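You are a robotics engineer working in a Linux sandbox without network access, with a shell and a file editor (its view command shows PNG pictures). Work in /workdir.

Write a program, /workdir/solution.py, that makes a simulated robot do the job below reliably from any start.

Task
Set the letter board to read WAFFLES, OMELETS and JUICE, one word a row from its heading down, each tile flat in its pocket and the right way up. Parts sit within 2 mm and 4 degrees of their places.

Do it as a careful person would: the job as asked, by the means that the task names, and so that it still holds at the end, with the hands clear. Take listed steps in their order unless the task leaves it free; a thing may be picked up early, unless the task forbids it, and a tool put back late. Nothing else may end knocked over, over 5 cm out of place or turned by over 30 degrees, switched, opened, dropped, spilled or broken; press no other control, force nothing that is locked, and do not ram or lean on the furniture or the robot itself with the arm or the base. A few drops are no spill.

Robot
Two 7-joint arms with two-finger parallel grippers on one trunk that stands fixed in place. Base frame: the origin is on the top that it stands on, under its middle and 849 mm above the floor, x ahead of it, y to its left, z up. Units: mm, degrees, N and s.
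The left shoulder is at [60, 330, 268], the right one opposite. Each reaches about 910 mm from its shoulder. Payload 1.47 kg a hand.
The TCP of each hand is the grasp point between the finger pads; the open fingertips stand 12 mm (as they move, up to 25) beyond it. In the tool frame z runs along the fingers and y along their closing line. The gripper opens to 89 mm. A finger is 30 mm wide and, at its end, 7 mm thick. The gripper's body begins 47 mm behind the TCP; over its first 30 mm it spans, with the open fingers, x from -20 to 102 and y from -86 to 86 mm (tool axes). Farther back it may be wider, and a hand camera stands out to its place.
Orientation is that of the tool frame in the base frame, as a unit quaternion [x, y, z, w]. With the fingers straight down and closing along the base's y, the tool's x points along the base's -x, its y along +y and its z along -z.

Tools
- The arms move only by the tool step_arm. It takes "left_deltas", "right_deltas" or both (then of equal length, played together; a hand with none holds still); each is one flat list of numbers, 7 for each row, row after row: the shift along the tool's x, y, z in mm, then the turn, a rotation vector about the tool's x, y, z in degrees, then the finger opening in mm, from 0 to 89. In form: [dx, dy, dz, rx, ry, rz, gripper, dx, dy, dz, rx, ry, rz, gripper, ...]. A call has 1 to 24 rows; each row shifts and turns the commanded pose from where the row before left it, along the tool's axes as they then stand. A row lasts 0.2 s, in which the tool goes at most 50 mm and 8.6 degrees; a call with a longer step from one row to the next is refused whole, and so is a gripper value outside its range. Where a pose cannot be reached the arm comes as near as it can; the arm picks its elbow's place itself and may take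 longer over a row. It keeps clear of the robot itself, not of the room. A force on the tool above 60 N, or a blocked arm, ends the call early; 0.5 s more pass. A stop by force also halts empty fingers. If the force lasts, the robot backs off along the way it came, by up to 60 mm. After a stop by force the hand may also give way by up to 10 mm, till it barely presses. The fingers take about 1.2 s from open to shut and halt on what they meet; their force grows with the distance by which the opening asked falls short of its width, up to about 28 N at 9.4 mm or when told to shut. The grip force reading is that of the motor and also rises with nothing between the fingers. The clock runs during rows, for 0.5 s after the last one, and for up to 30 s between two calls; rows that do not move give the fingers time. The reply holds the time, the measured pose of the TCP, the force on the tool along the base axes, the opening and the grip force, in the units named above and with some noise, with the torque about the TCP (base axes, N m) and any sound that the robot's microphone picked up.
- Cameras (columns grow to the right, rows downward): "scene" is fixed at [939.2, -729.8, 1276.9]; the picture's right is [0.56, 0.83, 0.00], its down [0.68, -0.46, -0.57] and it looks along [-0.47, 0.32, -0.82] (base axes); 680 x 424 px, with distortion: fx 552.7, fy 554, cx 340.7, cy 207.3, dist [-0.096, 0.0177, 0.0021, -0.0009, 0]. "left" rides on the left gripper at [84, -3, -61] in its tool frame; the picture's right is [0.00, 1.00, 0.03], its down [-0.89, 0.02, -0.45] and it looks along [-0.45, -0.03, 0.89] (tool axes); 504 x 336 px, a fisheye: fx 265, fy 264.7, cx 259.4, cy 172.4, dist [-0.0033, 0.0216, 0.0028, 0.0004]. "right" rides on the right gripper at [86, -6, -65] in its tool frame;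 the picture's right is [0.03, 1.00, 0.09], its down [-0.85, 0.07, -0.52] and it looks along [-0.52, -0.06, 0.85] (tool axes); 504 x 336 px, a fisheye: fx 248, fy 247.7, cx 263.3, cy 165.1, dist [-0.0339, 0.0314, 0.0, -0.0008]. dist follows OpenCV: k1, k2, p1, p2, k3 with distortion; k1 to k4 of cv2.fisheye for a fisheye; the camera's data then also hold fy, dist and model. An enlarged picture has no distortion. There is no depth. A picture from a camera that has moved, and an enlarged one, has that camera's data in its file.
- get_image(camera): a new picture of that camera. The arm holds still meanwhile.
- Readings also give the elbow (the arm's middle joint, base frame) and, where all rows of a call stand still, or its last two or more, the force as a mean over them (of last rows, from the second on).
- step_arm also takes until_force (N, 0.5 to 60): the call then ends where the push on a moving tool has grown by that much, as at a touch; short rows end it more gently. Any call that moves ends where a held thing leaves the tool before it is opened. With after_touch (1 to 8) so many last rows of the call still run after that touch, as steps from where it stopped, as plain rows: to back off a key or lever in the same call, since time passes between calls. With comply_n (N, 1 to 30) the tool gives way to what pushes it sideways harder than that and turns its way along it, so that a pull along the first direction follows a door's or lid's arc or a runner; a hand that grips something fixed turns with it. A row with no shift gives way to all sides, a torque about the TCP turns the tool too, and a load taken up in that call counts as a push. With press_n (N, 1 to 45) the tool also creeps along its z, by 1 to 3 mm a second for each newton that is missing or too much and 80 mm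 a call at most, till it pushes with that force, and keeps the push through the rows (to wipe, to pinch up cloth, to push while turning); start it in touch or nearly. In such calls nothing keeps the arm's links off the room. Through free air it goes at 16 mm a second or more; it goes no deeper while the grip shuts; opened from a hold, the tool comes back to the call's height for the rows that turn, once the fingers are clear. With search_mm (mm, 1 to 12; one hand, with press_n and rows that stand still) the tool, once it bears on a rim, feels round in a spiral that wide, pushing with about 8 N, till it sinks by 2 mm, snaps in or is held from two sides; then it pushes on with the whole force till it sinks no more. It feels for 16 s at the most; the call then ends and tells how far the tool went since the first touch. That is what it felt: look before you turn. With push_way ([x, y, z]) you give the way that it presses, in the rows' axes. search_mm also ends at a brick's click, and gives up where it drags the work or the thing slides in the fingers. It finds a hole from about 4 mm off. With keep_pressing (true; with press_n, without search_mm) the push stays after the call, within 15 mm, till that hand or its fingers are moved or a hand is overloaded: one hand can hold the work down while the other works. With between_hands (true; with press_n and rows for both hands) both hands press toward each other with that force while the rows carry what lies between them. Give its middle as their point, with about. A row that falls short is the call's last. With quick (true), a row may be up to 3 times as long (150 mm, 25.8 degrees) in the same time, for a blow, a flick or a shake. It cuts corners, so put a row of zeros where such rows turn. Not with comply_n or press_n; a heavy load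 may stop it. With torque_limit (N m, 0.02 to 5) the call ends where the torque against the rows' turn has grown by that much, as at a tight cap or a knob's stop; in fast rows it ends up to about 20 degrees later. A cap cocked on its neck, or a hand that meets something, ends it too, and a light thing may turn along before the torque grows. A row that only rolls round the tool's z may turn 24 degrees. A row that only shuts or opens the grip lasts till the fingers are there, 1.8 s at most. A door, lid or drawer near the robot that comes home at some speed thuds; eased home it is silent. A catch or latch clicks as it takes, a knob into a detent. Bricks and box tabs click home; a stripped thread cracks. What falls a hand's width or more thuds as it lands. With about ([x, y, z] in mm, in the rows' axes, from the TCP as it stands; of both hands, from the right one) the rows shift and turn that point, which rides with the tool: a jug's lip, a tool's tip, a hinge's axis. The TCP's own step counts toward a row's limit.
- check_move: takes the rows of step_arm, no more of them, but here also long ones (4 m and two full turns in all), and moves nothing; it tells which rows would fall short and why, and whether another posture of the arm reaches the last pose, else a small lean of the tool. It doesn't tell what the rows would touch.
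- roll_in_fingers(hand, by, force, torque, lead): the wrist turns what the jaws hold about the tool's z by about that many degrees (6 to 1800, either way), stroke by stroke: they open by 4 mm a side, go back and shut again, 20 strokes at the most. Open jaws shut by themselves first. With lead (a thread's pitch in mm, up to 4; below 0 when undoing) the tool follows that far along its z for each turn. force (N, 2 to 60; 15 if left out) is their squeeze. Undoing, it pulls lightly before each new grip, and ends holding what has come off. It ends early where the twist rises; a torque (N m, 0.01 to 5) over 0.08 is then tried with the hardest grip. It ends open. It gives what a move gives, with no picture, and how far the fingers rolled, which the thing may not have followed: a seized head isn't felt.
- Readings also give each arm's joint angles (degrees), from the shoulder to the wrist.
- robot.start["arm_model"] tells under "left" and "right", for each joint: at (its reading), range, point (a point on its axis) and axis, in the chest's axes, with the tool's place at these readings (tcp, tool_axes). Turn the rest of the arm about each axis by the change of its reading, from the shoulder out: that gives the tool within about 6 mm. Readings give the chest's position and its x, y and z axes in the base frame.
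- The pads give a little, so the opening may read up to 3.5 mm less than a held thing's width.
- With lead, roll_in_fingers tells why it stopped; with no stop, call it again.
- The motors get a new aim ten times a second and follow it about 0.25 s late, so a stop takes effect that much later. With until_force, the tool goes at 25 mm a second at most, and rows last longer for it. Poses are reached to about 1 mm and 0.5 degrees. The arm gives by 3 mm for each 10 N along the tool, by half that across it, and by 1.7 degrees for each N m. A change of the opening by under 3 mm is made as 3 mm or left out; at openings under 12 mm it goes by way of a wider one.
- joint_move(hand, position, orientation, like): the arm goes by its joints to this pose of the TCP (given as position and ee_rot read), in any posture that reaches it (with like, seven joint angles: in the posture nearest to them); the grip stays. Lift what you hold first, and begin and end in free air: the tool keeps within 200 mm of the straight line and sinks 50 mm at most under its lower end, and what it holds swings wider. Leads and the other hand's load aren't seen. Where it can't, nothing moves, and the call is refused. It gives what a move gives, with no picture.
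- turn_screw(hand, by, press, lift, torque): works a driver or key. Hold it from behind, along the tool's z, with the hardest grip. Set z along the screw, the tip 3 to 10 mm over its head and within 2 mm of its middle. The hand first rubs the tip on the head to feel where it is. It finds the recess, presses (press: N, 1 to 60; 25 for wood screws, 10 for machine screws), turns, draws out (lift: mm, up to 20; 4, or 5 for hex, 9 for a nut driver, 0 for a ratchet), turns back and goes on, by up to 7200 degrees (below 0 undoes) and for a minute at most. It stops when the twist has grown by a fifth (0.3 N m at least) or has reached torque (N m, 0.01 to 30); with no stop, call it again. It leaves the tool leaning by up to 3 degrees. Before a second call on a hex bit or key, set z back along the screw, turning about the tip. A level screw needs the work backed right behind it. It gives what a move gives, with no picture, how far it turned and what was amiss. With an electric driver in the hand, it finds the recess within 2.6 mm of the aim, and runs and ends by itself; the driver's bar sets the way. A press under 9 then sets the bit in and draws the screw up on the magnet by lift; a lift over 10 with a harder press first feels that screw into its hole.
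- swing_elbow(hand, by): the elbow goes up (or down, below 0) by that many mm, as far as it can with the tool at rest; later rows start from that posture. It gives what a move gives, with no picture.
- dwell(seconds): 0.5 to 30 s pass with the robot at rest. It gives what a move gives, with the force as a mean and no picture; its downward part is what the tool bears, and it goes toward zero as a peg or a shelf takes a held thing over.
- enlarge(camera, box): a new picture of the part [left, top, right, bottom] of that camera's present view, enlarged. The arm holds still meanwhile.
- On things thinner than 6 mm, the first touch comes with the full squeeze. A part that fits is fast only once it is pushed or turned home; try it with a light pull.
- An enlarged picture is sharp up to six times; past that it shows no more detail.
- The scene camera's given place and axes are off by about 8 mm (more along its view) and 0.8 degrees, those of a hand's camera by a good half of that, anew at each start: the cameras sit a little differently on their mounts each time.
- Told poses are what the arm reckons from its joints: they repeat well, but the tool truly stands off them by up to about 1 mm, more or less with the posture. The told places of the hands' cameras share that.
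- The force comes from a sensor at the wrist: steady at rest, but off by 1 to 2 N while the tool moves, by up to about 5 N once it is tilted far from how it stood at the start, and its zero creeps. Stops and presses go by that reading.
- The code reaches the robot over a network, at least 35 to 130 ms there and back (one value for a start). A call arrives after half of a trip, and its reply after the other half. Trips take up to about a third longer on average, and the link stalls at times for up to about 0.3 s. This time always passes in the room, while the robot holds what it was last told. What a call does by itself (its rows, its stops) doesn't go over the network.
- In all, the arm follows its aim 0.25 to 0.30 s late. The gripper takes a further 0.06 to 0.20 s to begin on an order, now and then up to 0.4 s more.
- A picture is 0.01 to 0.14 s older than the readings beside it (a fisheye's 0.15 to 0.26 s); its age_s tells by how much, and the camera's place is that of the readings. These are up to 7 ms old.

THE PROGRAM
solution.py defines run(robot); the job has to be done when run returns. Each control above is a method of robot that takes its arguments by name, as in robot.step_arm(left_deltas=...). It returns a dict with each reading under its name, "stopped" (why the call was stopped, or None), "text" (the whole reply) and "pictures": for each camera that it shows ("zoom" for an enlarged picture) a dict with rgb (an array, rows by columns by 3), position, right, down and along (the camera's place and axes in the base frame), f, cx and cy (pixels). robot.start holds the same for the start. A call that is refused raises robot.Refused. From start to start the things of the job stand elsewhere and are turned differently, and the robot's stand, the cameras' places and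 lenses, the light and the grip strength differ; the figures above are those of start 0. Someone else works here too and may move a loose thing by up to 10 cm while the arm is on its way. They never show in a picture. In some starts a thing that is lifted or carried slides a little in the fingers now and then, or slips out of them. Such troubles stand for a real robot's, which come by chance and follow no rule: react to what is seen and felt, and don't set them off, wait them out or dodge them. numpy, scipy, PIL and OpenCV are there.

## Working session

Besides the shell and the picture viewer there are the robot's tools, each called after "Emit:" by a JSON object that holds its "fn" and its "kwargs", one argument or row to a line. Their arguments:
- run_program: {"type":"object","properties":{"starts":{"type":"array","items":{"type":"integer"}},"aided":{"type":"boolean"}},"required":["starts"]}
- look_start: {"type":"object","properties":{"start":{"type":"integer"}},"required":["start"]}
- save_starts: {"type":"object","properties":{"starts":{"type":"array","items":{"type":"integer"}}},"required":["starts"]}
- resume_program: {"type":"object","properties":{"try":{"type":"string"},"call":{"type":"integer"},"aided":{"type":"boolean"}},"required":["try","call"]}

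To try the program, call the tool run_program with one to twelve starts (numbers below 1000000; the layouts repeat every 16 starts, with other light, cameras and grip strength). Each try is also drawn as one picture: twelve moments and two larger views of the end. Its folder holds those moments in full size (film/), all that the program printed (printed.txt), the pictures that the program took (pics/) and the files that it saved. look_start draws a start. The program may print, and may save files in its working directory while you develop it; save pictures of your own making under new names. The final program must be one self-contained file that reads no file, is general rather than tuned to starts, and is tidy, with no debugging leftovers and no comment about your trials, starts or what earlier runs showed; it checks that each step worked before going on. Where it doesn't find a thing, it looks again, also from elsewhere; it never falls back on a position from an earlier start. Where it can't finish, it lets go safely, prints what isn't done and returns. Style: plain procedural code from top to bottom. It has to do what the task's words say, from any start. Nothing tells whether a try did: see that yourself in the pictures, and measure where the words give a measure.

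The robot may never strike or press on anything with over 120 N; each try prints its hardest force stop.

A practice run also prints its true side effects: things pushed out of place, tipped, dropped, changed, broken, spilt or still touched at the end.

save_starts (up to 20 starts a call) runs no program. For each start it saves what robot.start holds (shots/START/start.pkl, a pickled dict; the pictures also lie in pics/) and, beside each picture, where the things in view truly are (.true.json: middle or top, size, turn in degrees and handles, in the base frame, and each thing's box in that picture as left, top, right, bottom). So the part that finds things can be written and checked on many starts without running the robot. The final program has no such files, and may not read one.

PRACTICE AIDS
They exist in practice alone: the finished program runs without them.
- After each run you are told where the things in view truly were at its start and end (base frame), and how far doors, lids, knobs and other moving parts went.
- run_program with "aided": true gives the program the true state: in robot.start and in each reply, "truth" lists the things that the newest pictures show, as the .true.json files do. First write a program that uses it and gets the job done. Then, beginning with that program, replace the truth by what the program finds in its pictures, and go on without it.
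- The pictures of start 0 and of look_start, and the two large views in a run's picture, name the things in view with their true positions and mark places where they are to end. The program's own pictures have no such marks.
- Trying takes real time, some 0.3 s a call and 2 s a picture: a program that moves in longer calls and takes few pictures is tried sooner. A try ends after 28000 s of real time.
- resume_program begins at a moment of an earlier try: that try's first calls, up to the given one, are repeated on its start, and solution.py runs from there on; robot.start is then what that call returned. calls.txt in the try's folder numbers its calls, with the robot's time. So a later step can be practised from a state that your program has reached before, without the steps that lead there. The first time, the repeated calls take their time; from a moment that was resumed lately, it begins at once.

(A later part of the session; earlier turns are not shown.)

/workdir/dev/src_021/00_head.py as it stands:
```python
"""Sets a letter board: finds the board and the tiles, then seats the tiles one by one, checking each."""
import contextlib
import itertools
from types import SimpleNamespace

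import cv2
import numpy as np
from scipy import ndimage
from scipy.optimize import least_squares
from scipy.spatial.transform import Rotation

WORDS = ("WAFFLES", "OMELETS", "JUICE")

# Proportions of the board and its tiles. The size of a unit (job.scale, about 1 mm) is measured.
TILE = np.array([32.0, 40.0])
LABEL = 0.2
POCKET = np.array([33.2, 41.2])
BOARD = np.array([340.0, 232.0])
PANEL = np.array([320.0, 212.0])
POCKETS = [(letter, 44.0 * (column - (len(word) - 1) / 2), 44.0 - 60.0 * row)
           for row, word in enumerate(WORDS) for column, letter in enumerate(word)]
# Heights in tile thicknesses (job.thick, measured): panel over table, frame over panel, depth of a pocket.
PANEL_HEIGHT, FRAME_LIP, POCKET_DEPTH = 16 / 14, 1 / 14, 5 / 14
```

```bash
cd /workdir && wc -l src/* && cat src/00_head.py src/02_arm.py
```

```text
   27 src/00_head.py
   46 src/01_glyphs.py
  244 src/02_arm.py
  412 src/03_vision.py
  254 src/04_space.py
  296 src/05_finding.py
  264 src/06_handling.py
   71 src/07_job.py
 1614 total
"""Sets a letter board: finds the board and the tiles, then seats the tiles one by one, checking each."""
import collections
import contextlib
import itertools
from types import SimpleNamespace

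import cv2
import numpy as np
from scipy import ndimage
from scipy.optimize import least_squares
from scipy.spatial.transform import Rotation

WORDS = ("WAFFLES", "OMELETS", "JUICE")

# Proportions of the board and its tiles. The size of a unit (job.scale, about 1 mm) is measured.
TILE = np.array([32.0, 40.0])
LABEL = 0.2
POCKET = np.array([33.2, 41.2])
BOARD = np.array([340.0, 232.0])
PANEL = np.array([320.0, 212.0])
POCKETS = [(letter, 44.0 * (column - (len(word) - 1) / 2), 44.0 - 60.0 * row)
           for row, word in enumerate(WORDS) for column, letter in enumerate(word)]
# Heights in tile thicknesses (job.thick, measured): panel over table, frame over panel, depth of a pocket.
PANEL_HEIGHT, FRAME_LIP, POCKET_DEPTH = 16 / 14, 1 / 14, 5 / 14
# How a tile can lie: which of its width, height and thickness run along x, y and z.
FLAT, ON_SIDE, ON_END = (0, 1, 2), (2, 1, 0), (2, 0, 1)


SIDE = {"left": 1, "right": -1}
TALLEST = 300.0           # the tallest thing that is reckoned with on the table
HIGH = 350.0              # height of the TCP that is clear of it
HEADROOM = 9.0            # least clearance under a travelling hand and its load
NARROW = 16.0             # opening at which the fingers hide little of the hand camera's view
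WRIST_BEHIND = 247.0      # the wrist's middle lies this far behind the TCP
WRIST_ASIDE = 76.0        # and this far off the tool's axis, toward the shoulder
WRIST_SPAN = (118, 630)   # its easy range of distances from the shoulder
FINGERS_DOWN = np.diag([1.0, -1.0, -1.0])

job = SimpleNamespace()


# ---------------------------------------------------------------- frames
# A frame is a 4 x 4 matrix. A stance of the tool is (x, y, z, heading, pitch, roll): the heading is the way
# its camera side faces, and a positive pitch swings the fingertips to that side.

def frame(turn=np.eye(3), place=(0, 0, 0)):
    result = np.eye(4)
    result[:3, :3], result[:3, 3] = turn, place
    return result


def flat_frame(place, yaw):
    return frame(Rotation.from_euler("z", yaw, degrees=True).as_matrix(), place)


def nudge(change):
    """The frame of a shift in mm and a rotation vector in degrees."""
    return frame(cv2.Rodrigues(np.radians(change[3:6]))[0], change[:3])


def carried(pose, points):
    return np.asarray(points, float) @ pose[:3, :3].T + pose[:3, 3]


def within(pose, points):
    return (np.asarray(points, float) - pose[:3, 3]) @ pose[:3, :3]


def yaw_of(pose):
    return np.degrees(np.arctan2(pose[1, 0], pose[0, 0]))


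def tilt_of(pose):
    return np.degrees(np.arccos(np.clip(pose[2, 2], -1, 1)))


def wrap(angle):
    return (angle + 180) % 360 - 180


def length(vectors):
    return np.linalg.norm(vectors, axis=-1)


def lattice(xs, ys, zs):
    return np.stack(np.meshgrid(xs, ys, zs, indexing="ij"), axis=-1).reshape(-1, 3).astype(float)


def tool_turns(stances):
    angles = np.asarray(stances, float)[..., 3:] * [1, -1, 1]
    return Rotation.from_euler("ZYX", angles, degrees=True).as_matrix() @ FINGERS_DOWN


def tool_frame(stance):
    return frame(tool_turns(stance), stance[:3])


def bearing(hand, place):
    away = np.asarray(place, float)[..., :2] - job.shoulder[hand][:2]
    return np.degrees(np.arctan2(away[..., 1], away[..., 0]))


def stance_of(hand, poses, twist=0.0):
    """The stances of tool frames, wound so that the wrist's twist is nearest to the given one."""
    heading, pitch, roll = Rotation.from_matrix(poses[..., :3, :3] @ FINGERS_DOWN).as_euler("ZYX", degrees=True).T
    middle = bearing(hand, poses[..., :3, 3]) + twist
    return np.array([*poses[..., :3, 3].T, middle + wrap(heading - middle), -pitch, roll]).T


def stance_near(hand, pose):
    """The stance of a tool frame close to the present one."""
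    return stance_of(hand, pose, job.aim[hand][3] - bearing(hand, job.aim[hand]))


def polar_stance(hand, outward, radius, height, pitch=0.0):
    angle = SIDE[hand] * outward
    x, y = job.shoulder[hand][:2] + radius * np.array([np.cos(np.radians(angle)), np.sin(np.radians(angle))])
    return np.array([x, y, height, angle, pitch, 0.0])


def raised(stance, by):
    return stance + np.array([0, 0, by, 0, 0, 0])


def at_height(stance, height):
    return raised(stance, height - stance[2])


# ---------------------------------------------------------------- moving the arms

def command(control, **arguments):
    """Calls a control of the robot, keeps its readings and tells why it stopped, if it did."""
    reply = getattr(job.robot, control)(**arguments)
    job.reading.update(reply)
    return reply["stopped"]


def measured(hand):
    return frame(Rotation.from_quat(job.reading[hand + "_ee_rot"]).as_matrix(), job.reading[hand + "_position"])


def stance_now(hand):
    return stance_of(hand, measured(hand), SIDE[hand] * job.reading[hand + "_joint angles"][6])


def finger_reach(opening):
    """How far the fingertips stand beyond the TCP; they swing on links as they shut."""
    return np.interp(opening, [0, 28, 40, 50, 60, 70, 89], [24.5, 24.8, 23.8, 22.5, 20.6, 18.3, 12.0])


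def rows_along(start, stances, opening, stride, twist=8.0, rests=0):
    """Rows for step_arm that lead through the stances, with so many still rows after each."""
    rows = []
    for end in stances:
        count = int(np.ceil(max(length((end - start)[:3]) / stride, np.abs(end - start)[3:].sum() / twist, 1e-9)))
        poses = [tool_frame(stance) for stance in np.linspace(start, end, count + 1)]
        for before, after in zip(poses, poses[1:]):
            step = np.linalg.inv(before) @ after
            rows.append([*step[:3, 3], *Rotation.from_matrix(step[:3, :3]).as_rotvec(degrees=True), opening])
        rows += [[0, 0, 0, 0, 0, 0, opening]] * rests
        start = end
    return np.array(rows, float)


def move(hand, *stances, opening=None, stride=45.0, rests=1, **guards):
    """Leads the tool through the stances. Tells why it didn't get there, or None if it did."""
    if opening is not None:
        job.opening[hand] = float(np.clip(opening, 0, 89))
    rows = rows_along(job.aim[hand], stances, job.opening[hand], stride, rests=rests)
    moving = np.abs(rows[:, :6]).max() > 0.01
    for part in np.array_split(rows, -(-len(rows) // 24)):
        stopped = command("step_arm", **{hand + "_deltas": part.ravel().tolist()}, **guards)
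        if stopped:
            job.aim[hand] = stance_now(hand)
            return stopped
    miss = stance_now(hand) - stances[-1]
    miss[3] = wrap(miss[3])
    if length(miss[:3]) > 5 or length(miss[3:]) > 3:
        job.aim[hand] = stance_now(hand)
        return "the arm fell short"
    # Rows are relative, so in free air the readings slowly correct the reckoned aim.
    job.aim[hand] = stances[-1] + (0.25 * miss if moving and not guards else 0)
    return None


def set_fingers(hand, opening):
    """Opens or shuts the fingers with the arm at rest, and tells the width at which they end."""
    move(hand, job.aim[hand], opening=opening)
    return job.reading[hand + "_gripper_width"]


def can_follow(hand, stances, opening):
    rows = rows_along(job.aim[hand], stances, opening, stride=1000.0, twist=75.0)
    try:
        return "short" not in job.robot.check_move(**{hand + "_deltas": rows.ravel().tolist()})["text"]
    except job.robot.Refused:
        return False


# ---------------------------------------------------------------- cameras

PIXEL_ORIGIN = -0.3       # where the told pixel coordinates begin, in array indices


def as_view(camera, picture):
    axes = Rotation.from_matrix(np.array([picture["right"], picture["down"], picture["along"]]).T).as_matrix()
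    return SimpleNamespace(camera=camera, rgb=np.ascontiguousarray(picture["rgb"], np.uint8),
                           told=frame(axes, picture["position"]), model=picture.get("model"),
                           opening=job.reading.get(camera + "_gripper_width"),
                           dist=picture.get("dist"), centre=np.array([picture["cx"], picture["cy"]]) + PIXEL_ORIGIN,
                           focal=np.array([picture["f"], picture.get("fy", picture["f"])]))


def eye_of(view):
    """The camera's frame: as told, with the calibrated correction for how it sits on its mount."""
    return view.told @ job.mount[view.camera]


def project(view, points, eye=None):
    local = within(eye_of(view) if eye is None else eye, points)
    flat = local[..., :2] / np.maximum(local[..., 2:], 1e-3)
    radius = length(flat)[..., None] + 1e-9
    if view.model == "fisheye":
        angle = np.arctan(radius)
        flat = flat / radius * angle * np.polyval([*view.dist[::-1], 1], angle ** 2)
    elif view.dist is not None:
        k1, k2, p1, p2, k3 = view.dist
        near = flat * np.minimum(1, 1 / radius)
        square = np.minimum(radius, 1) ** 2
        flat = flat * (np.polyval([k3, k2, k1, 1], square) + 2 * near @ [[p2], [p1]]) + square * [p2, p1]
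    return flat * view.focal + view.centre


def on_level(view, pixels, height):
    """Where the rays of an enlarged picture's pixels meet a level plane; far off for those that don't."""
    eye = eye_of(view)
    rays = np.insert((np.asarray(pixels, float) - view.centre) / view.focal, 2, 1, axis=-1) @ eye[:3, :3].T
    return eye[:3, 3] + rays * (height - eye[2, 3]) / np.minimum(rays[..., 2:], -0.05)


def in_picture(view, pixels, margin=0):
    return np.all((pixels >= margin) & (pixels <= np.array(view.rgb.shape[1::-1]) - 1 - margin), axis=-1)


def sample(image, pixels, smooth=cv2.INTER_LINEAR):
    return cv2.remap(image, np.clip(pixels, -9, 9999).astype(np.float32), None, smooth)


def snapshot(camera):
    return as_view(camera, job.robot.get_image(camera=camera)["pictures"][camera])


def enlarged(hand, box):
    return as_view(hand, job.robot.enlarge(camera=hand, box=[int(edge) for edge in box])["pictures"]["zoom"])


def close_up(hand, points):
    """An enlarged picture of the part of the hand camera's view that holds the points."""
    lens = job.lens[hand]
    size = np.array(lens.rgb.shape[1::-1])
    pixels = project(lens, points, measured(hand) @ job.bracket[hand] @ job.mount[hand])
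    low = np.clip(pixels.min(axis=0), 0, size - 60)
    return enlarged(hand, [*low, *np.clip(pixels.max(axis=0), low + 60, size)])


def sweep(hand):
    """The hand camera's whole view in six overlapping enlarged pictures."""
    height, width = job.lens[hand].rgb.shape[:2]
    side = 0.57 * height
    return [enlarged(hand, [left, top, left + side, top + side])
            for top in (0, height - side) for left in np.linspace(0.03 * width, 0.97 * width - side, 3)]
```

```bash
cd /workdir && cat src/01_glyphs.py | cut -c1-200; cat src/03_vision.py
```

```text
# Outlines of the letters as x,y from the middle of a tile's face, in tenths of a unit, with the ink on the left.
GLYPHS = {
    "A": "-24,114 -103,-92 -106,-95 -120,-99 -121,-110 -53,-110 -53,-100 -54,-99 -78,-95 -81,-93 -61,-37 23,-37 "
         "26,-38 46,-94 41,-96 21,-99 20,-101 21,-111 119,-111 120,-100 105,-95 102,-93 24,113 22,114 | -17,79 "
         "18,-17 16,-18 -53,-18 -54,-16 -19,78",
    "C": "-75,-83 -58,-96 -43,-103 -25,-108 -9,-111 17,-112 45,-110 75,-104 93,-98 95,-46 93,-42 80,-43 74,-79 "
         "69,-83 55,-90 34,-95 14,-95 -6,-91 -19,-85 -32,-74 -43,-55 -50,-30 -52,-4 -51,25 -45,52 -37,70 -23,84 "
         "-11,91 7,96 28,97 51,92 60,89 72,82 77,51 89,50 91,52 90,103 62,110 42,113 13,114 -15,113 -31,110 -50,103 "
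         "-64,95 -80,82 -93,64 -101,45 -106,19 -107,-8 -104,-29 -98,-49 -89,-67",
    "E": "-111,115 -112,105 -111,103 -85,99 -82,97 -82,-94 -85,-96 -111,-100 -112,-101 -111,-111 92,-112 96,-52 "
         "95,-49 81,-50 72,-88 70,-91 24,-93 -27,-93 -29,-92 -28,-6 30,-5 31,-8 36,-30 50,-31 51,-29 50,38 36,38 "
         "31,15 29,13 -27,13 -29,14 -29,96 22,97 60,94 62,93 67,59 80,58 82,60 82,115",
    "F": "-101,115 -102,107 -101,103 -73,98 -72,-94 -75,-96 -99,-100 -99,-111 -95,-112 18,-112 19,-102 17,-100 "
         "-17,-96 -19,-94 -19,-17 -17,-15 35,-15 37,-17 42,-43 56,-44 57,-42 57,30 55,32 42,31 37,5 35,3 -18,4 "
         "-19,96 -18,97 13,97 66,94 67,92 72,56 73,55 87,55 88,57 88,114 58,115",
    "I": "-56,115 -57,105 -56,104 -30,99 -28,97 -28,-94 -30,-96 -56,-100 -57,-101 -57,-111 -56,-112 53,-112 55,-110 "
         "55,-102 54,-100 27,-96 25,-94 25,97 28,99 54,104 55,105 55,114 53,115",
    "J": "74,115 -31,115 -31,104 -5,99 -3,97 -3,-71 -7,-82 -15,-90 -26,-94 -37,-94 -46,-91 -51,-86 -57,-57 -70,-57 "
         "-71,-59 -71,-105 -70,-107 -60,-110 -39,-112 -17,-112 -4,-110 10,-105 20,-100 29,-93 38,-83 46,-63 49,-46 "
         "50,97 51,99 74,103 75,110",
    "L": "-111,115 -112,105 -111,103 -85,99 -82,97 -82,-94 -84,-96 -111,-100 -112,-101 -111,-111 92,-112 99,-46 "
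         "98,-43 84,-44 71,-89 69,-91 35,-94 -28,-94 -29,-93 -29,97 -27,99 5,103 6,115",
    "M": "-128,92 -127,84 -107,80 -105,78 -105,-75 -107,-77 -128,-80 -128,-90 -64,-89 -64,-80 -86,-77 -88,-75 -87,62 "
         "-20,-90 -14,-90 -12,-88 55,62 56,60 56,-75 54,-77 32,-80 32,-89 33,-90 121,-90 123,-89 122,-80 101,-77 "
         "99,-75 99,78 101,80 122,84 122,93 49,92 -4,-26 -6,-25 -57,93",
    "O": "48,107 24,113 3,114 -21,113 -43,110 -60,104 -76,96 -90,84 -101,69 -110,47 -114,26 -116,-4 -113,-29 "
         "-107,-51 -98,-69 -85,-85 -69,-97 -51,-105 -23,-111 5,-112 29,-110 53,-103 69,-95 85,-82 98,-65 108,-40 "
         "113,-12 112,22 107,47 99,67 86,84 70,97 | -4,98 13,97 22,94 34,87 43,78 49,68 54,54 57,36 59,14 59,-10 "
         "57,-35 53,-52 47,-69 39,-80 29,-89 15,-94 1,-96 -13,-95 -26,-91 -37,-84 -46,-75 -52,-63 -57,-49 -60,-28 "
         "-61,-9 -61,15 -59,41 -56,56 -50,71 -42,83 -31,91 -20,96",
    "S": "62,107 43,111 18,114 -5,114 -21,113 -33,110 -47,105 -58,98 -66,89 -74,72 -76,51 -73,33 -65,16 -54,5 -43,-3 "
         "-26,-10 12,-24 28,-32 36,-39 39,-44 41,-51 42,-60 40,-69 37,-78 31,-85 25,-89 16,-93 3,-95 -9,-96 -20,-94 "
         "-38,-89 -53,-79 -56,-75 -63,-42 -64,-41 -77,-41 -77,-100 -57,-106 -30,-111 -6,-112 14,-111 29,-108 44,-103 "
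         "57,-95 67,-84 72,-74 75,-65 78,-41 75,-22 66,-3 54,9 42,17 25,24 -14,38 -27,45 -37,54 -40,65 -40,72 -38,80 "
         "-34,86 -29,91 -13,97 9,98 25,94 40,86 48,56 50,55 62,55 63,57",
    "T": "-111,115 -112,53 -111,52 -98,52 -97,53 -93,92 -91,95 -56,98 -31,98 -29,96 -29,-94 -30,-96 -64,-100 "
         "-65,-101 -65,-111 60,-112 61,-101 60,-100 26,-96 24,-94 24,96 26,98 57,97 88,94 93,53 95,52 107,52 109,54 "
         "108,115",
    "U": "-115,115 -115,103 -93,99 -90,97 -90,-43 -84,-66 -74,-84 -61,-96 -46,-104 -26,-110 -6,-112 15,-112 35,-108 "
         "50,-103 66,-92 74,-83 81,-72 85,-60 88,-45 89,97 91,99 113,103 114,115 39,115 38,114 39,103 66,99 68,97 "
         "68,-44 63,-63 53,-76 39,-85 30,-88 16,-89 -5,-86 -13,-83 -22,-77 -32,-63 -37,-44 -38,98 -36,99 -10,103 "
         "-9,115",
    "W": "-129,89 -129,80 -116,77 -114,75 -57,-86 -43,-86 -41,-85 1,19 2,17 43,-85 53,-86 60,-85 110,76 113,77 "
         "125,80 125,90 70,89 71,80 90,77 91,74 61,-24 60,-22 21,74 19,76 5,75 -35,-24 -37,-22 -72,75 -70,77 -53,80 "
         "-53,89",
}


# ---------------------------------------------------------------- fitting models to edges

def brightness(view):
    return np.log(view.rgb.astype(np.float32).mean(axis=2) + 60)


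def redness(view):
    shades = np.log(view.rgb.astype(np.float32) + 30)
    return 2 + 0.5 * (shades[..., 0] - shades[..., 2])


def outline(corners, spacing, inset=0.0):
    """Points along a polygon, each with the unit normal to the right of its side."""
    edges = []
    for start, end in zip(corners, np.roll(corners, -1, axis=0)):
        size = length(end - start)
        along = (end - start) / size
        count = int(round((size - 2 * inset) / spacing))
        for step in range(count):
            point = start + along * (inset + (step + 0.5) * (size - 2 * inset) / count)
            edges.append([*point, 0, along[1], -along[0], 0])
    return np.array(edges)


def rectangle(size):
    return np.array([[-1, -1], [1, -1], [1, 1], [-1, 1]]) * np.asarray(size) / 2


def corners_of(pose, size):
    return carried(pose, np.insert(rectangle(size), 2, 0, axis=1))


def edge_pixels(view, eye, pose, scale, edges):
    """Where a model's edge points show in a picture, and their normals there."""
    points, normals = edges[:, :3] * scale, edges[:, 3:]
    probes = np.stack([points, points + 0.1 * normals, points + np.cross([0, 0, 0.1], normals)])
    pixels, outward, onward = project(view, carried(pose, probes), eye)
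    across = (onward - pixels)[:, ::-1] * [1, -1]
    across *= (np.sign(np.sum(across * (outward - pixels), axis=1)) / (length(across) + 1e-12))[:, None]
    return pixels, across


def edge_offsets(view, image, pixels, across, reach):
    """How far along each normal the image rises most steeply, and whether it clearly does."""
    steps = np.arange(-np.ceil(2 * reach) - 4, np.ceil(2 * reach) + 5) / 2
    lines = pixels[:, None] + across[:, None] * steps[:, None]
    beside = across[:, None, ::-1] * [1, -1]
    profile = np.mean([sample(image, lines + shift * beside, cv2.INTER_CUBIC) for shift in (-2, -1, 0, 1, 2)], axis=0)
    slope = 2 * ndimage.gaussian_filter1d(profile, 1.5, axis=1, order=1)
    peak = 4 + np.argmax((slope * np.exp(-0.5 * (steps / reach) ** 2))[:, 4:-4], axis=1)
    before, top, after = (slope[np.arange(len(peak)), peak + shift] for shift in (-1, 0, 1))
    clear = (top > before) & (top > after) & (top > 0.012) & in_picture(view, pixels, reach + 4)
    return steps[peak] + 0.25 * np.clip((after - before) / (2 * top - before - after + 1e-9), -1, 1), clear


def fit_edges(layers, place_edges, spread, reaches):
    """Fits the parameters of a model to edges in pictures, starting from zero, with a prior of the given spread.

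    layers lists (view, image, pixels per mm); place_edges(parameters) gives (pixels, normals) for each layer.
    Returns the parameters and, for each layer, the share of its edge points that were found on the model.
    """
    spread = np.append(spread, 0.5)     # the last parameter is the bias of blurred edges, in pixels
    values = np.zeros(len(spread))
    for reach in reaches:
        placed = place_edges(values[:-1])
        found = [edge_offsets(view, image, pixels + values[-1] * across, across, max(1.5, reach * zoom))
                 for (view, image, zoom), (pixels, across) in zip(layers, placed)]
        offsets, clear = (np.concatenate(column) for column in zip(*found))
        pixels, across = (np.concatenate(column) for column in zip(*placed))
        zooms = np.concatenate([np.full(len(edges[0]), layer[2]) for layer, edges in zip(layers, placed)])
        slopes = np.ones((len(offsets), len(spread)))
        for index, step in enumerate(0.01 * np.eye(len(spread) - 1)):
            shifted = np.concatenate([edges[0] for edges in place_edges(values[:-1] + step)])
            slopes[:, index] = np.sum((shifted - pixels) * across, axis=1) / 0.01
        slopes[~clear] = 0
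        misses = offsets
        for softness in (1.0, 0.5, 0.3, 0.2, 0.2):
            noise = softness * np.maximum(1.5, reach * zooms)
            weighted = slopes.T * clear / (noise ** 2 + misses ** 2) / 4
            change = np.linalg.solve(weighted @ slopes + np.diag(spread ** -2), weighted @ offsets - values / spread ** 2)
            misses = offsets - slopes @ change
        values = values + change
    on_model = clear & (np.abs(misses) < np.maximum(0.7, 0.3 * zooms))
    ends = np.cumsum([len(edges[0]) for edges in placed])[:-1]
    return values[:-1], [part.mean() for part in np.split(on_model, ends)]


def zoom_at(view, place):
    """Pixels per mm at a place in the picture."""
    eye = eye_of(view)
    return length(project(view, place + eye[:3, 0]) - project(view, place))


def top_view(view, low, high, height, cell):
    """The picture laid flat on a level plane, indexed by x and y; black where it shows nothing."""
    xs, ys = np.meshgrid(np.arange(low[0], high[0], cell), np.arange(low[1], high[1], cell), indexing="ij")
    return sample(view.rgb, project(view, np.stack([xs, ys, np.full_like(xs, height)], axis=-1)))


# ---------------------------------------------------------------- the board
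# Its frame lies in the middle of the blue panel's face, with x along the rows and y toward the heading.

WORK_LOW, WORK_HIGH = np.array([-160.0, -880.0]), np.array([920.0, 880.0])
POCKET_EDGES = [outline(rectangle(POCKET) + (x, y), 3.5, 2.5) for _, x, y in POCKETS]
PANEL_EDGES = outline(rectangle(PANEL), 6.0, 5.0)


def pocket_frame(index, board):
    """Where the face of a tile lies when it is seated in this pocket."""
    _, x, y = POCKETS[index]
    return board @ frame(place=(x * job.scale, y * job.scale, (1 - POCKET_DEPTH) * job.thick))


def hidden(view, points, boxes):
    """Which points are out of the picture, or behind one of the boxes, given as (frame, low, high)."""
    covered = ~in_picture(view, project(view, points), 6)
    for pose, low, high in boxes:
        start = within(pose, points)
        toward = within(pose, eye_of(view)[:3, 3]) - start + 1e-9
        first, second = (low - start) / toward, (high - start) / toward
        enter, leave = np.minimum(first, second).max(axis=1), np.maximum(first, second).min(axis=1)
        covered |= (enter < leave) & (leave > 0) & (enter < 1)
    return covered


def tile_size(lie=FLAT):
    return np.append(TILE * job.scale, job.thick)[list(lie)]


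def tile_points(lie=FLAT):
    return lattice([-0.5, 0, 0.5], [-0.5, 0, 0.5], [-1, 0]) * tile_size(lie)


def tile_box(pose, lie=FLAT):
    return pose, tile_size(lie) * [-0.5, -0.5, -1] - [2, 2, 0], tile_size(lie) * [0.5, 0.5, 0] + 2


def finger_boxes(view):
    tool, half = view.told @ np.linalg.inv(job.bracket[view.camera]), view.opening / 2
    return [(tool, np.array([-18, low, -70]), np.array([18, low + 21, finger_reach(view.opening) + 2]))
            for low in (half - 3, -half - 18)]


def board_edges(view, board, scale, boxes):
    """The pockets' rims and the panel's border as far as they show in a view, each as (image, edges)."""
    border = PANEL_EDGES.copy()
    facing = np.sum((within(board, eye_of(view)[:3, 3]) - border[:, :3] * scale) * border[:, 3:], axis=1) > 0
    border[facing, 2] = FRAME_LIP * job.thick / scale
    rims = [edges for index, edges in enumerate(POCKET_EDGES) if index not in job.seated]
    boxes = [*boxes, *finger_boxes(view), *(tile_box(pocket_frame(index, board)) for index in job.seated)]
    parts = []
    for edges, channel in ((np.reshape(rims, (-1, 6)), brightness), (border, redness)):
        edges = edges[~hidden(view, carried(board, edges[:, :3] * scale), boxes)]
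        if len(edges) >= 8:
            parts.append((channel(view), edges))
    return parts


def best_shift(view, board, scale, parts, span):
    """The shift of the board, in its plane and toward the camera, that lays most of its edges on steps in the image."""
    sight = within(board, eye_of(view)[:3, 3]) - np.concatenate([edges[:, :3] for _, edges in parts]).mean(axis=0) * scale
    steps = np.linspace(-span, span, 1 + 2 * int(span / 2))
    shifts = lattice(steps, steps, np.linspace(-span, span, 7)) @ [[1, 0, 0], [0, 1, 0], sight / sight[2]]
    score = np.zeros(len(shifts))
    for image, edges in parts:
        points, normals = edges[::3, :3] * scale + shifts[:, None], edges[::3, 3:]
        inner, outer = (sample(image, project(view, carried(board, points + side * normals))) for side in (-2, 2))
        score += np.clip((outer - inner) * (inner > 0) * (outer > 0), -0.06, 0.06).sum(axis=1)
    return shifts[np.argmax(score)]


def fit_board(view, board, scale, span, spread, boxes=()):
    """Finds the board in one view, up to span mm from the given frame, and tells what share of its edges fit."""
    parts = board_edges(view, board, scale, boxes)
    if span and parts:
        board = board @ frame(place=best_shift(view, board, scale, parts, span))
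    for reaches in ((5, 4, 3, 2), (1.5, 0.8, 0.5)):
        parts = board_edges(view, board, scale, boxes)
        if sum(len(edges) for _, edges in parts) < 24:
            return SimpleNamespace(pose=board, share=0.0)
        points = np.concatenate([edges[:, :3] for _, edges in parts])
        zoom = zoom_at(view, carried(board, points.mean(axis=0) * scale))

        def place_edges(values):
            return [edge_pixels(view, eye_of(view), board @ nudge(values), scale, edges) for _, edges in parts]

        values, shares = fit_edges([(view, image, zoom) for image, _ in parts], place_edges, spread, reaches)
        board = board @ nudge(values)
    return SimpleNamespace(pose=board, share=np.average(shares, weights=[len(edges) for _, edges in parts]),
                           view=view, points=points, pixels=project(view, carried(board, points * scale)))


def board_guesses(view, height):
    """Frames and scales of blue rectangles of the panel's shape, turned both ways round."""
    cell = 3.0
    flat = np.log(cv2.blur(top_view(view, WORK_LOW, WORK_HIGH, height, cell), (2, 2)).astype(np.float32) + 10)
    blueness = flat[..., 2] - (flat[..., 0] + 2 * flat[..., 1]) / 3
    found = []
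    for level in (0.45, 0.35, 0.25, 0.15, 0.07):
        mask = cv2.morphologyEx((blueness > level).astype(np.uint8), cv2.MORPH_OPEN, np.ones((2, 2)))
        for contour in cv2.findContours(mask, cv2.RETR_EXTERNAL, cv2.CHAIN_APPROX_SIMPLE)[0]:
            middle, sides, angle = cv2.minAreaRect(np.ascontiguousarray(contour[..., ::-1]))
            scales = (np.sort(sides)[::-1] + 1) * cell / PANEL
            filled = cv2.contourArea(cv2.convexHull(contour)) / max(np.prod(sides), 1)
            if 0.7 < scales.mean() < 1.4 and abs(scales[0] / scales[1] - 1) < 0.08 and filled > 0.85:
                place = (*(WORK_LOW + cell * np.array(middle)), height)
                found.append((filled, place, angle + (0 if sides[0] > sides[1] else 90), scales.mean()))
    return [(flat_frame(place, yaw + half_turn), scale)
            for _, place, yaw, scale in sorted(found)[-2:] for half_turn in (0, 180)]


def spot_board(view, height, known_scale=None):
    """The fit of the board in a view that shows its whole panel, wherever it lies, or None.

    One view can't tell size from distance: unless the scale is known, the panel is taken to lie at that height.
    """
    fits = [(fit_board(view, board, scale, 0, [20, 20, 20, 0.7, 0.7, 5]), scale)
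            for board, scale in board_guesses(view, height)]
    fit, scale = max(fits, key=lambda pair: pair[0].share, default=(None, None))
    if fit is None or fit.share < 0.5:
        return None
    eye, place = eye_of(view)[:3, 3], fit.pose[:3, 3]
    fit.scale = known_scale or scale * (eye[2] - height) / (eye[2] - place[2])
    fit.pose = flat_frame(eye + (place - eye) * fit.scale / scale, yaw_of(fit.pose))
    return fit


def solve_mount(hand, fits, height, doubt):
    """Finds how the hand's camera sits on its mount, with the board's frame and scale, from fits in several views.

    Returns by how many pixels the views then still disagree.
    """
    def unpack(values):
        return nudge(values[:6]), flat_frame(values[6:9], values[9]), values[10]

    def misses(values):
        mount, board, scale = unpack(values)
        seen = [project(fit.view, carried(board, fit.points[::7] * scale), fit.view.told @ mount) - fit.pixels[::7]
                for fit in fits]
        return [*np.concatenate(seen).ravel() / 4, *values[:6] / [5, 5, 10, 0.6, 0.6, 0.6], (values[8] - height) / doubt]

    start = [0, 0, 0, 0, 0, 0, *job.board[:3, 3], yaw_of(job.board), job.scale]
    result = least_squares(misses, start, loss="soft_l1", x_scale="jac")
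    job.mount[hand], job.board, job.scale = unpack(result.x)
    return 4 * np.percentile(np.abs(result.fun), 95)


# ---------------------------------------------------------------- the tiles
# A tile's frame lies in the middle of its upper face, with y toward the top of the letter.
# A blank is a tile whose letter isn't on top. One on edge is taken to have it on the side of its x.

INK = {letter: [np.array([pair.split(",") for pair in loop.split()], float) / 10 for loop in text.split("|")]
       for letter, text in GLYPHS.items()}
INK_EDGES = {letter: np.concatenate([outline(loop, 0.9, 0.15) for loop in loops]) + [0, 0, LABEL, 0, 0, 0]
             for letter, loops in INK.items()}
REVERSIBLE = "IO"     # letters that look the same upside down
CLOSE_ZOOM = 2.2      # pixels per mm from which a picture tells a tile's height and tilt
CLOSE_SPREAD, FAR_SPREAD = [10, 10, 15, 15, 15, 10], [5, 5, 3, 3, 3, 10]
FACE_EDGES = outline(rectangle(TILE)[::-1], 1.2, 1.5)
FACE_GRID = lattice(np.linspace(-14.5, 14.5, 59), np.linspace(-18, 18, 73), [LABEL]).reshape(59, 73, 3)
DISC = np.array([point for point in lattice(*[np.arange(-17.6, 17.7, 0.8)] * 2, [0]) if length(point) < 17.7])


def ink_at(letter, points):
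    """How dark the letter's face is at these points, slightly blurred."""
    face = np.zeros((500, 500), np.float32)
    cv2.fillPoly(face, [np.round(loop * 10 + 250).astype(np.int32) for loop in INK[letter]], 1.0)
    return sample(cv2.GaussianBlur(face, (0, 0), 3.5), points[..., :2].reshape(-1, points.shape[-2], 2) * 10 + 250)


def standard(values, mask=1.0):
    """The values on a mask with zero mean and unit length, so that their dot product is a correlation."""
    mask = np.broadcast_to(mask, np.broadcast_shapes(np.shape(mask), values.shape))
    values = (values - np.sum(values * mask, axis=-1, keepdims=True) / mask.sum(axis=-1, keepdims=True)) * mask
    return values / (length(values)[..., None] + 1e-9)


def letter_patterns():
    """For each letter: its face, its ink's centre, and its looks about that centre at every turn."""
    patterns = {}
    for letter in INK:
        face = ink_at(letter, FACE_GRID).ravel()
        centre = face @ FACE_GRID.reshape(-1, 3) / face.sum()
        yaws = np.arange(0, 360, 6)
        points = np.array([within(flat_frame((0, 0, 0), yaw), DISC) + centre for yaw in yaws])
        masks = np.all(np.abs(points[..., :2]) < TILE / 2 - 1, axis=-1).astype(np.float32)
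        patterns[letter] = SimpleNamespace(face=standard(face), centre=centre, yaws=yaws, masks=masks,
                                           looks=standard(ink_at(letter, points), masks))
    return patterns


PATTERNS = letter_patterns()


def ink_blots(view, height):
    """Places on a level plane where the picture shows a letter-sized dark blot on a light ground."""
    rows, columns = view.rgb.shape[:2]
    corners = on_level(view, [[0, 0], [columns, 0], [0, rows], [columns, rows]], height)[:, :2]
    below, span = eye_of(view)[:2, 3], 1.8 * (eye_of(view)[2, 3] - height)
    low = np.max([corners.min(axis=0), WORK_LOW, below - span], axis=0)
    high = np.min([corners.max(axis=0), WORK_HIGH, below + span], axis=0)
    if np.any(high - low < 30):
        return []
    cell = 0.6 * job.scale
    grey = cv2.GaussianBlur(top_view(view, low, high, height, cell).mean(axis=2, dtype=np.float32), (0, 0), 0.6)
    ground = cv2.morphologyEx(grey, cv2.MORPH_CLOSE, np.ones((17, 17)))
    blots = []
    for level in (0.62, 0.82):
        _, _, stats, centres = cv2.connectedComponentsWithStats(((grey < level * ground) & (ground > 60)).astype(np.uint8))
        for (_, _, width, depth, area), centre in zip(stats, centres):
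            place = np.array([*(low + cell * centre[::-1]), height])
            if 200 < area < 1100 and 26 < max(width, depth) < 62 and all(length(place - other) > 1.5 for other in blots):
                blots.append(place)
    return blots


def letter_guesses(view, image, blot):
    """The likeliest letters and frames of a tile whose ink is centred on the blot."""
    patch = -sample(image, project(view, blot + DISC * job.scale)[None])[0]
    patch -= patch.mean()
    guesses = []
    for letter, pattern in PATTERNS.items():
        spread = pattern.masks @ patch ** 2 - (pattern.masks @ patch) ** 2 / pattern.masks.sum(axis=1)
        scores = pattern.looks @ patch / np.sqrt(np.maximum(spread, 1e-6))
        peaks = np.flatnonzero(scores == ndimage.maximum_filter1d(scores, 15, mode="wrap"))
        guesses += [(scores[peak], letter, pattern.yaws[peak]) for peak in peaks]
    guesses.sort(reverse=True)
    return [(letter, flat_frame(blot, yaw) @ frame(place=-PATTERNS[letter].centre * job.scale))
            for score, letter, yaw in guesses[:4] if score > max(0.55, guesses[0][0] - 0.15)]


def fit_tile(view, image, letter, pose, spread):
    """Refines a tile's frame on the edges of its letter and its contour, and scores how well the letter matches.

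    Letters are printed slightly off centre, so a contour that is off its place tells an upside-down I or O.
    """
    eye, zoom = eye_of(view), zoom_at(view, pose[:3, 3])
    contour = FACE_EDGES[~hidden(view, carried(pose, FACE_EDGES[:, :3] * job.scale), finger_boxes(view))]
    all_parts = [edges for edges in (INK_EDGES[letter], contour) if len(edges)]
    for parts, reaches in ((all_parts[:1], (2.0, 1.5, 0.8)), (all_parts, (0.5, 0.3))):
        def place_edges(values):
            return [edge_pixels(view, eye, pose @ nudge(values) @ frame(place=offset), job.scale, edges)
                    for edges, offset in zip(parts, (0, (*values[6:], 0)))]

        values, shares = fit_edges([(view, image, zoom)] * len(parts), place_edges, [*spread, 0.3, 0.3], reaches)
        pose = pose @ nudge(values)
    pixels = project(view, carried(pose, FACE_GRID * job.scale))
    darkness = cv2.morphologyEx(cv2.GaussianBlur(sample(image, pixels), (0, 0), 0.5), cv2.MORPH_BLACKHAT, np.ones((15, 15)))
    match = standard(np.minimum(darkness, 0.8 * darkness.max()).ravel()) @ PATTERNS[letter].face
    return SimpleNamespace(letter=letter, pose=pose, lie=FLAT, match=match, share=shares[0], zoom=zoom,
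                           offset=length(values[6:]), whole=in_picture(view, pixels).all())


def read_tiles(view, height):
    """The tiles that an enlarged picture shows with their faces near the given height."""
    image, tiles = brightness(view), []
    for blot in ink_blots(view, height):
        if any(length(project(view, blot) - project(view, tile.pose[:3, 3])) < 8 * tile.zoom for tile in tiles):
            continue
        spread = CLOSE_SPREAD if zoom_at(view, blot) > CLOSE_ZOOM else FAR_SPREAD
        fits = [fit_tile(view, image, letter, pose, spread) for letter, pose in letter_guesses(view, image, blot)]
        # Any dark streak is somewhat like an I.
        fits = [fit for fit in fits if fit.whole and fit.match > (0.94 if fit.letter == "I" else 0.88) and fit.share > 0.7]
        if fits:
            tiles.append(max(fits, key=lambda fit: fit.match - 0.03 * fit.offset))
    return tiles


def blank_guesses(view, image):
    """How and where a tile would lie if its upper face were one of the light rectangles in the picture."""
    eye = eye_of(view)[:3, 3]
    for level in np.log(np.geomspace(130, 305, 15)):
        light = cv2.morphologyEx((image > level).astype(np.uint8), cv2.MORPH_OPEN, np.ones((3, 3)))
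        for contour in cv2.findContours(light, cv2.RETR_LIST, cv2.CHAIN_APPROX_SIMPLE)[0]:
            laid = on_level(view, contour[:, 0], job.table)[:, :2].astype(np.float32)
            middle, sides, angle = cv2.minAreaRect(laid)
            if cv2.contourArea(laid) > max(0.8 * np.prod(sides), 250):
                for lie in (FLAT, ON_SIDE, ON_END):
                    ratios = tile_size(lie)[:2] / np.sort(sides)
                    place = eye + ((*middle, job.table) - eye) * ratios[1]
                    if 0.8 < ratios[0] / ratios[1] < 1.25 and -35 < place[2] - tile_size(lie)[2] - job.table < 60:
                        yield lie, flat_frame(place, angle + (0 if sides[0] < sides[1] else 90))


def fit_blank(view, image, lie, pose):
    """Refines a blank's frame on the contour of its upper face. Returns None unless it looks and lies like a tile."""
    size, zoom = tile_size(lie), zoom_at(view, pose[:3, 3])
    edges = outline(rectangle(size[:2])[::-1], 1.0, 1.5)
    for reaches in ((3.0, 2.0, 1.5), (0.8, 0.4)):
        def place_edges(values):
            return [edge_pixels(view, eye_of(view), pose @ nudge(values), 1, edges)]

        values, (share,) = fit_edges([(view, image, zoom)], place_edges, [30, 30, 30, 10, 10, 10], reaches)
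        pose = pose @ nudge(values)
    pixels = project(view, carried(pose, FACE_GRID * [*size[:2] / TILE, 0]))
    plain = np.ptp(cv2.blur(sample(image, pixels), (5, 5))[6:-6, 3:-3]) < 0.25
    foot = carried(pose, tile_points(lie))[:, 2].min() - job.table
    if zoom > 0.8 and share > 0.8 and plain and -12 / zoom < foot < 2.2 * job.thick + 12 / zoom:
        return SimpleNamespace(letter="", pose=pose, lie=lie, share=share, zoom=zoom, trust=0)
    return None


def read_blanks(view):
    """The tiles that an enlarged picture shows face down or on edge."""
    image, blanks = brightness(view), []
    fits = [fit_blank(view, image, lie, pose) for lie, pose in blank_guesses(view, image)]
    for fit in sorted(filter(None, fits), key=lambda fit: tilt_of(fit.pose) - 100 * fit.share):
        if all(length(project(view, fit.pose[:3, 3]) - project(view, other.pose[:3, 3])) > 24 * fit.zoom for other in blanks):
            blanks.append(fit)
    return blanks
```

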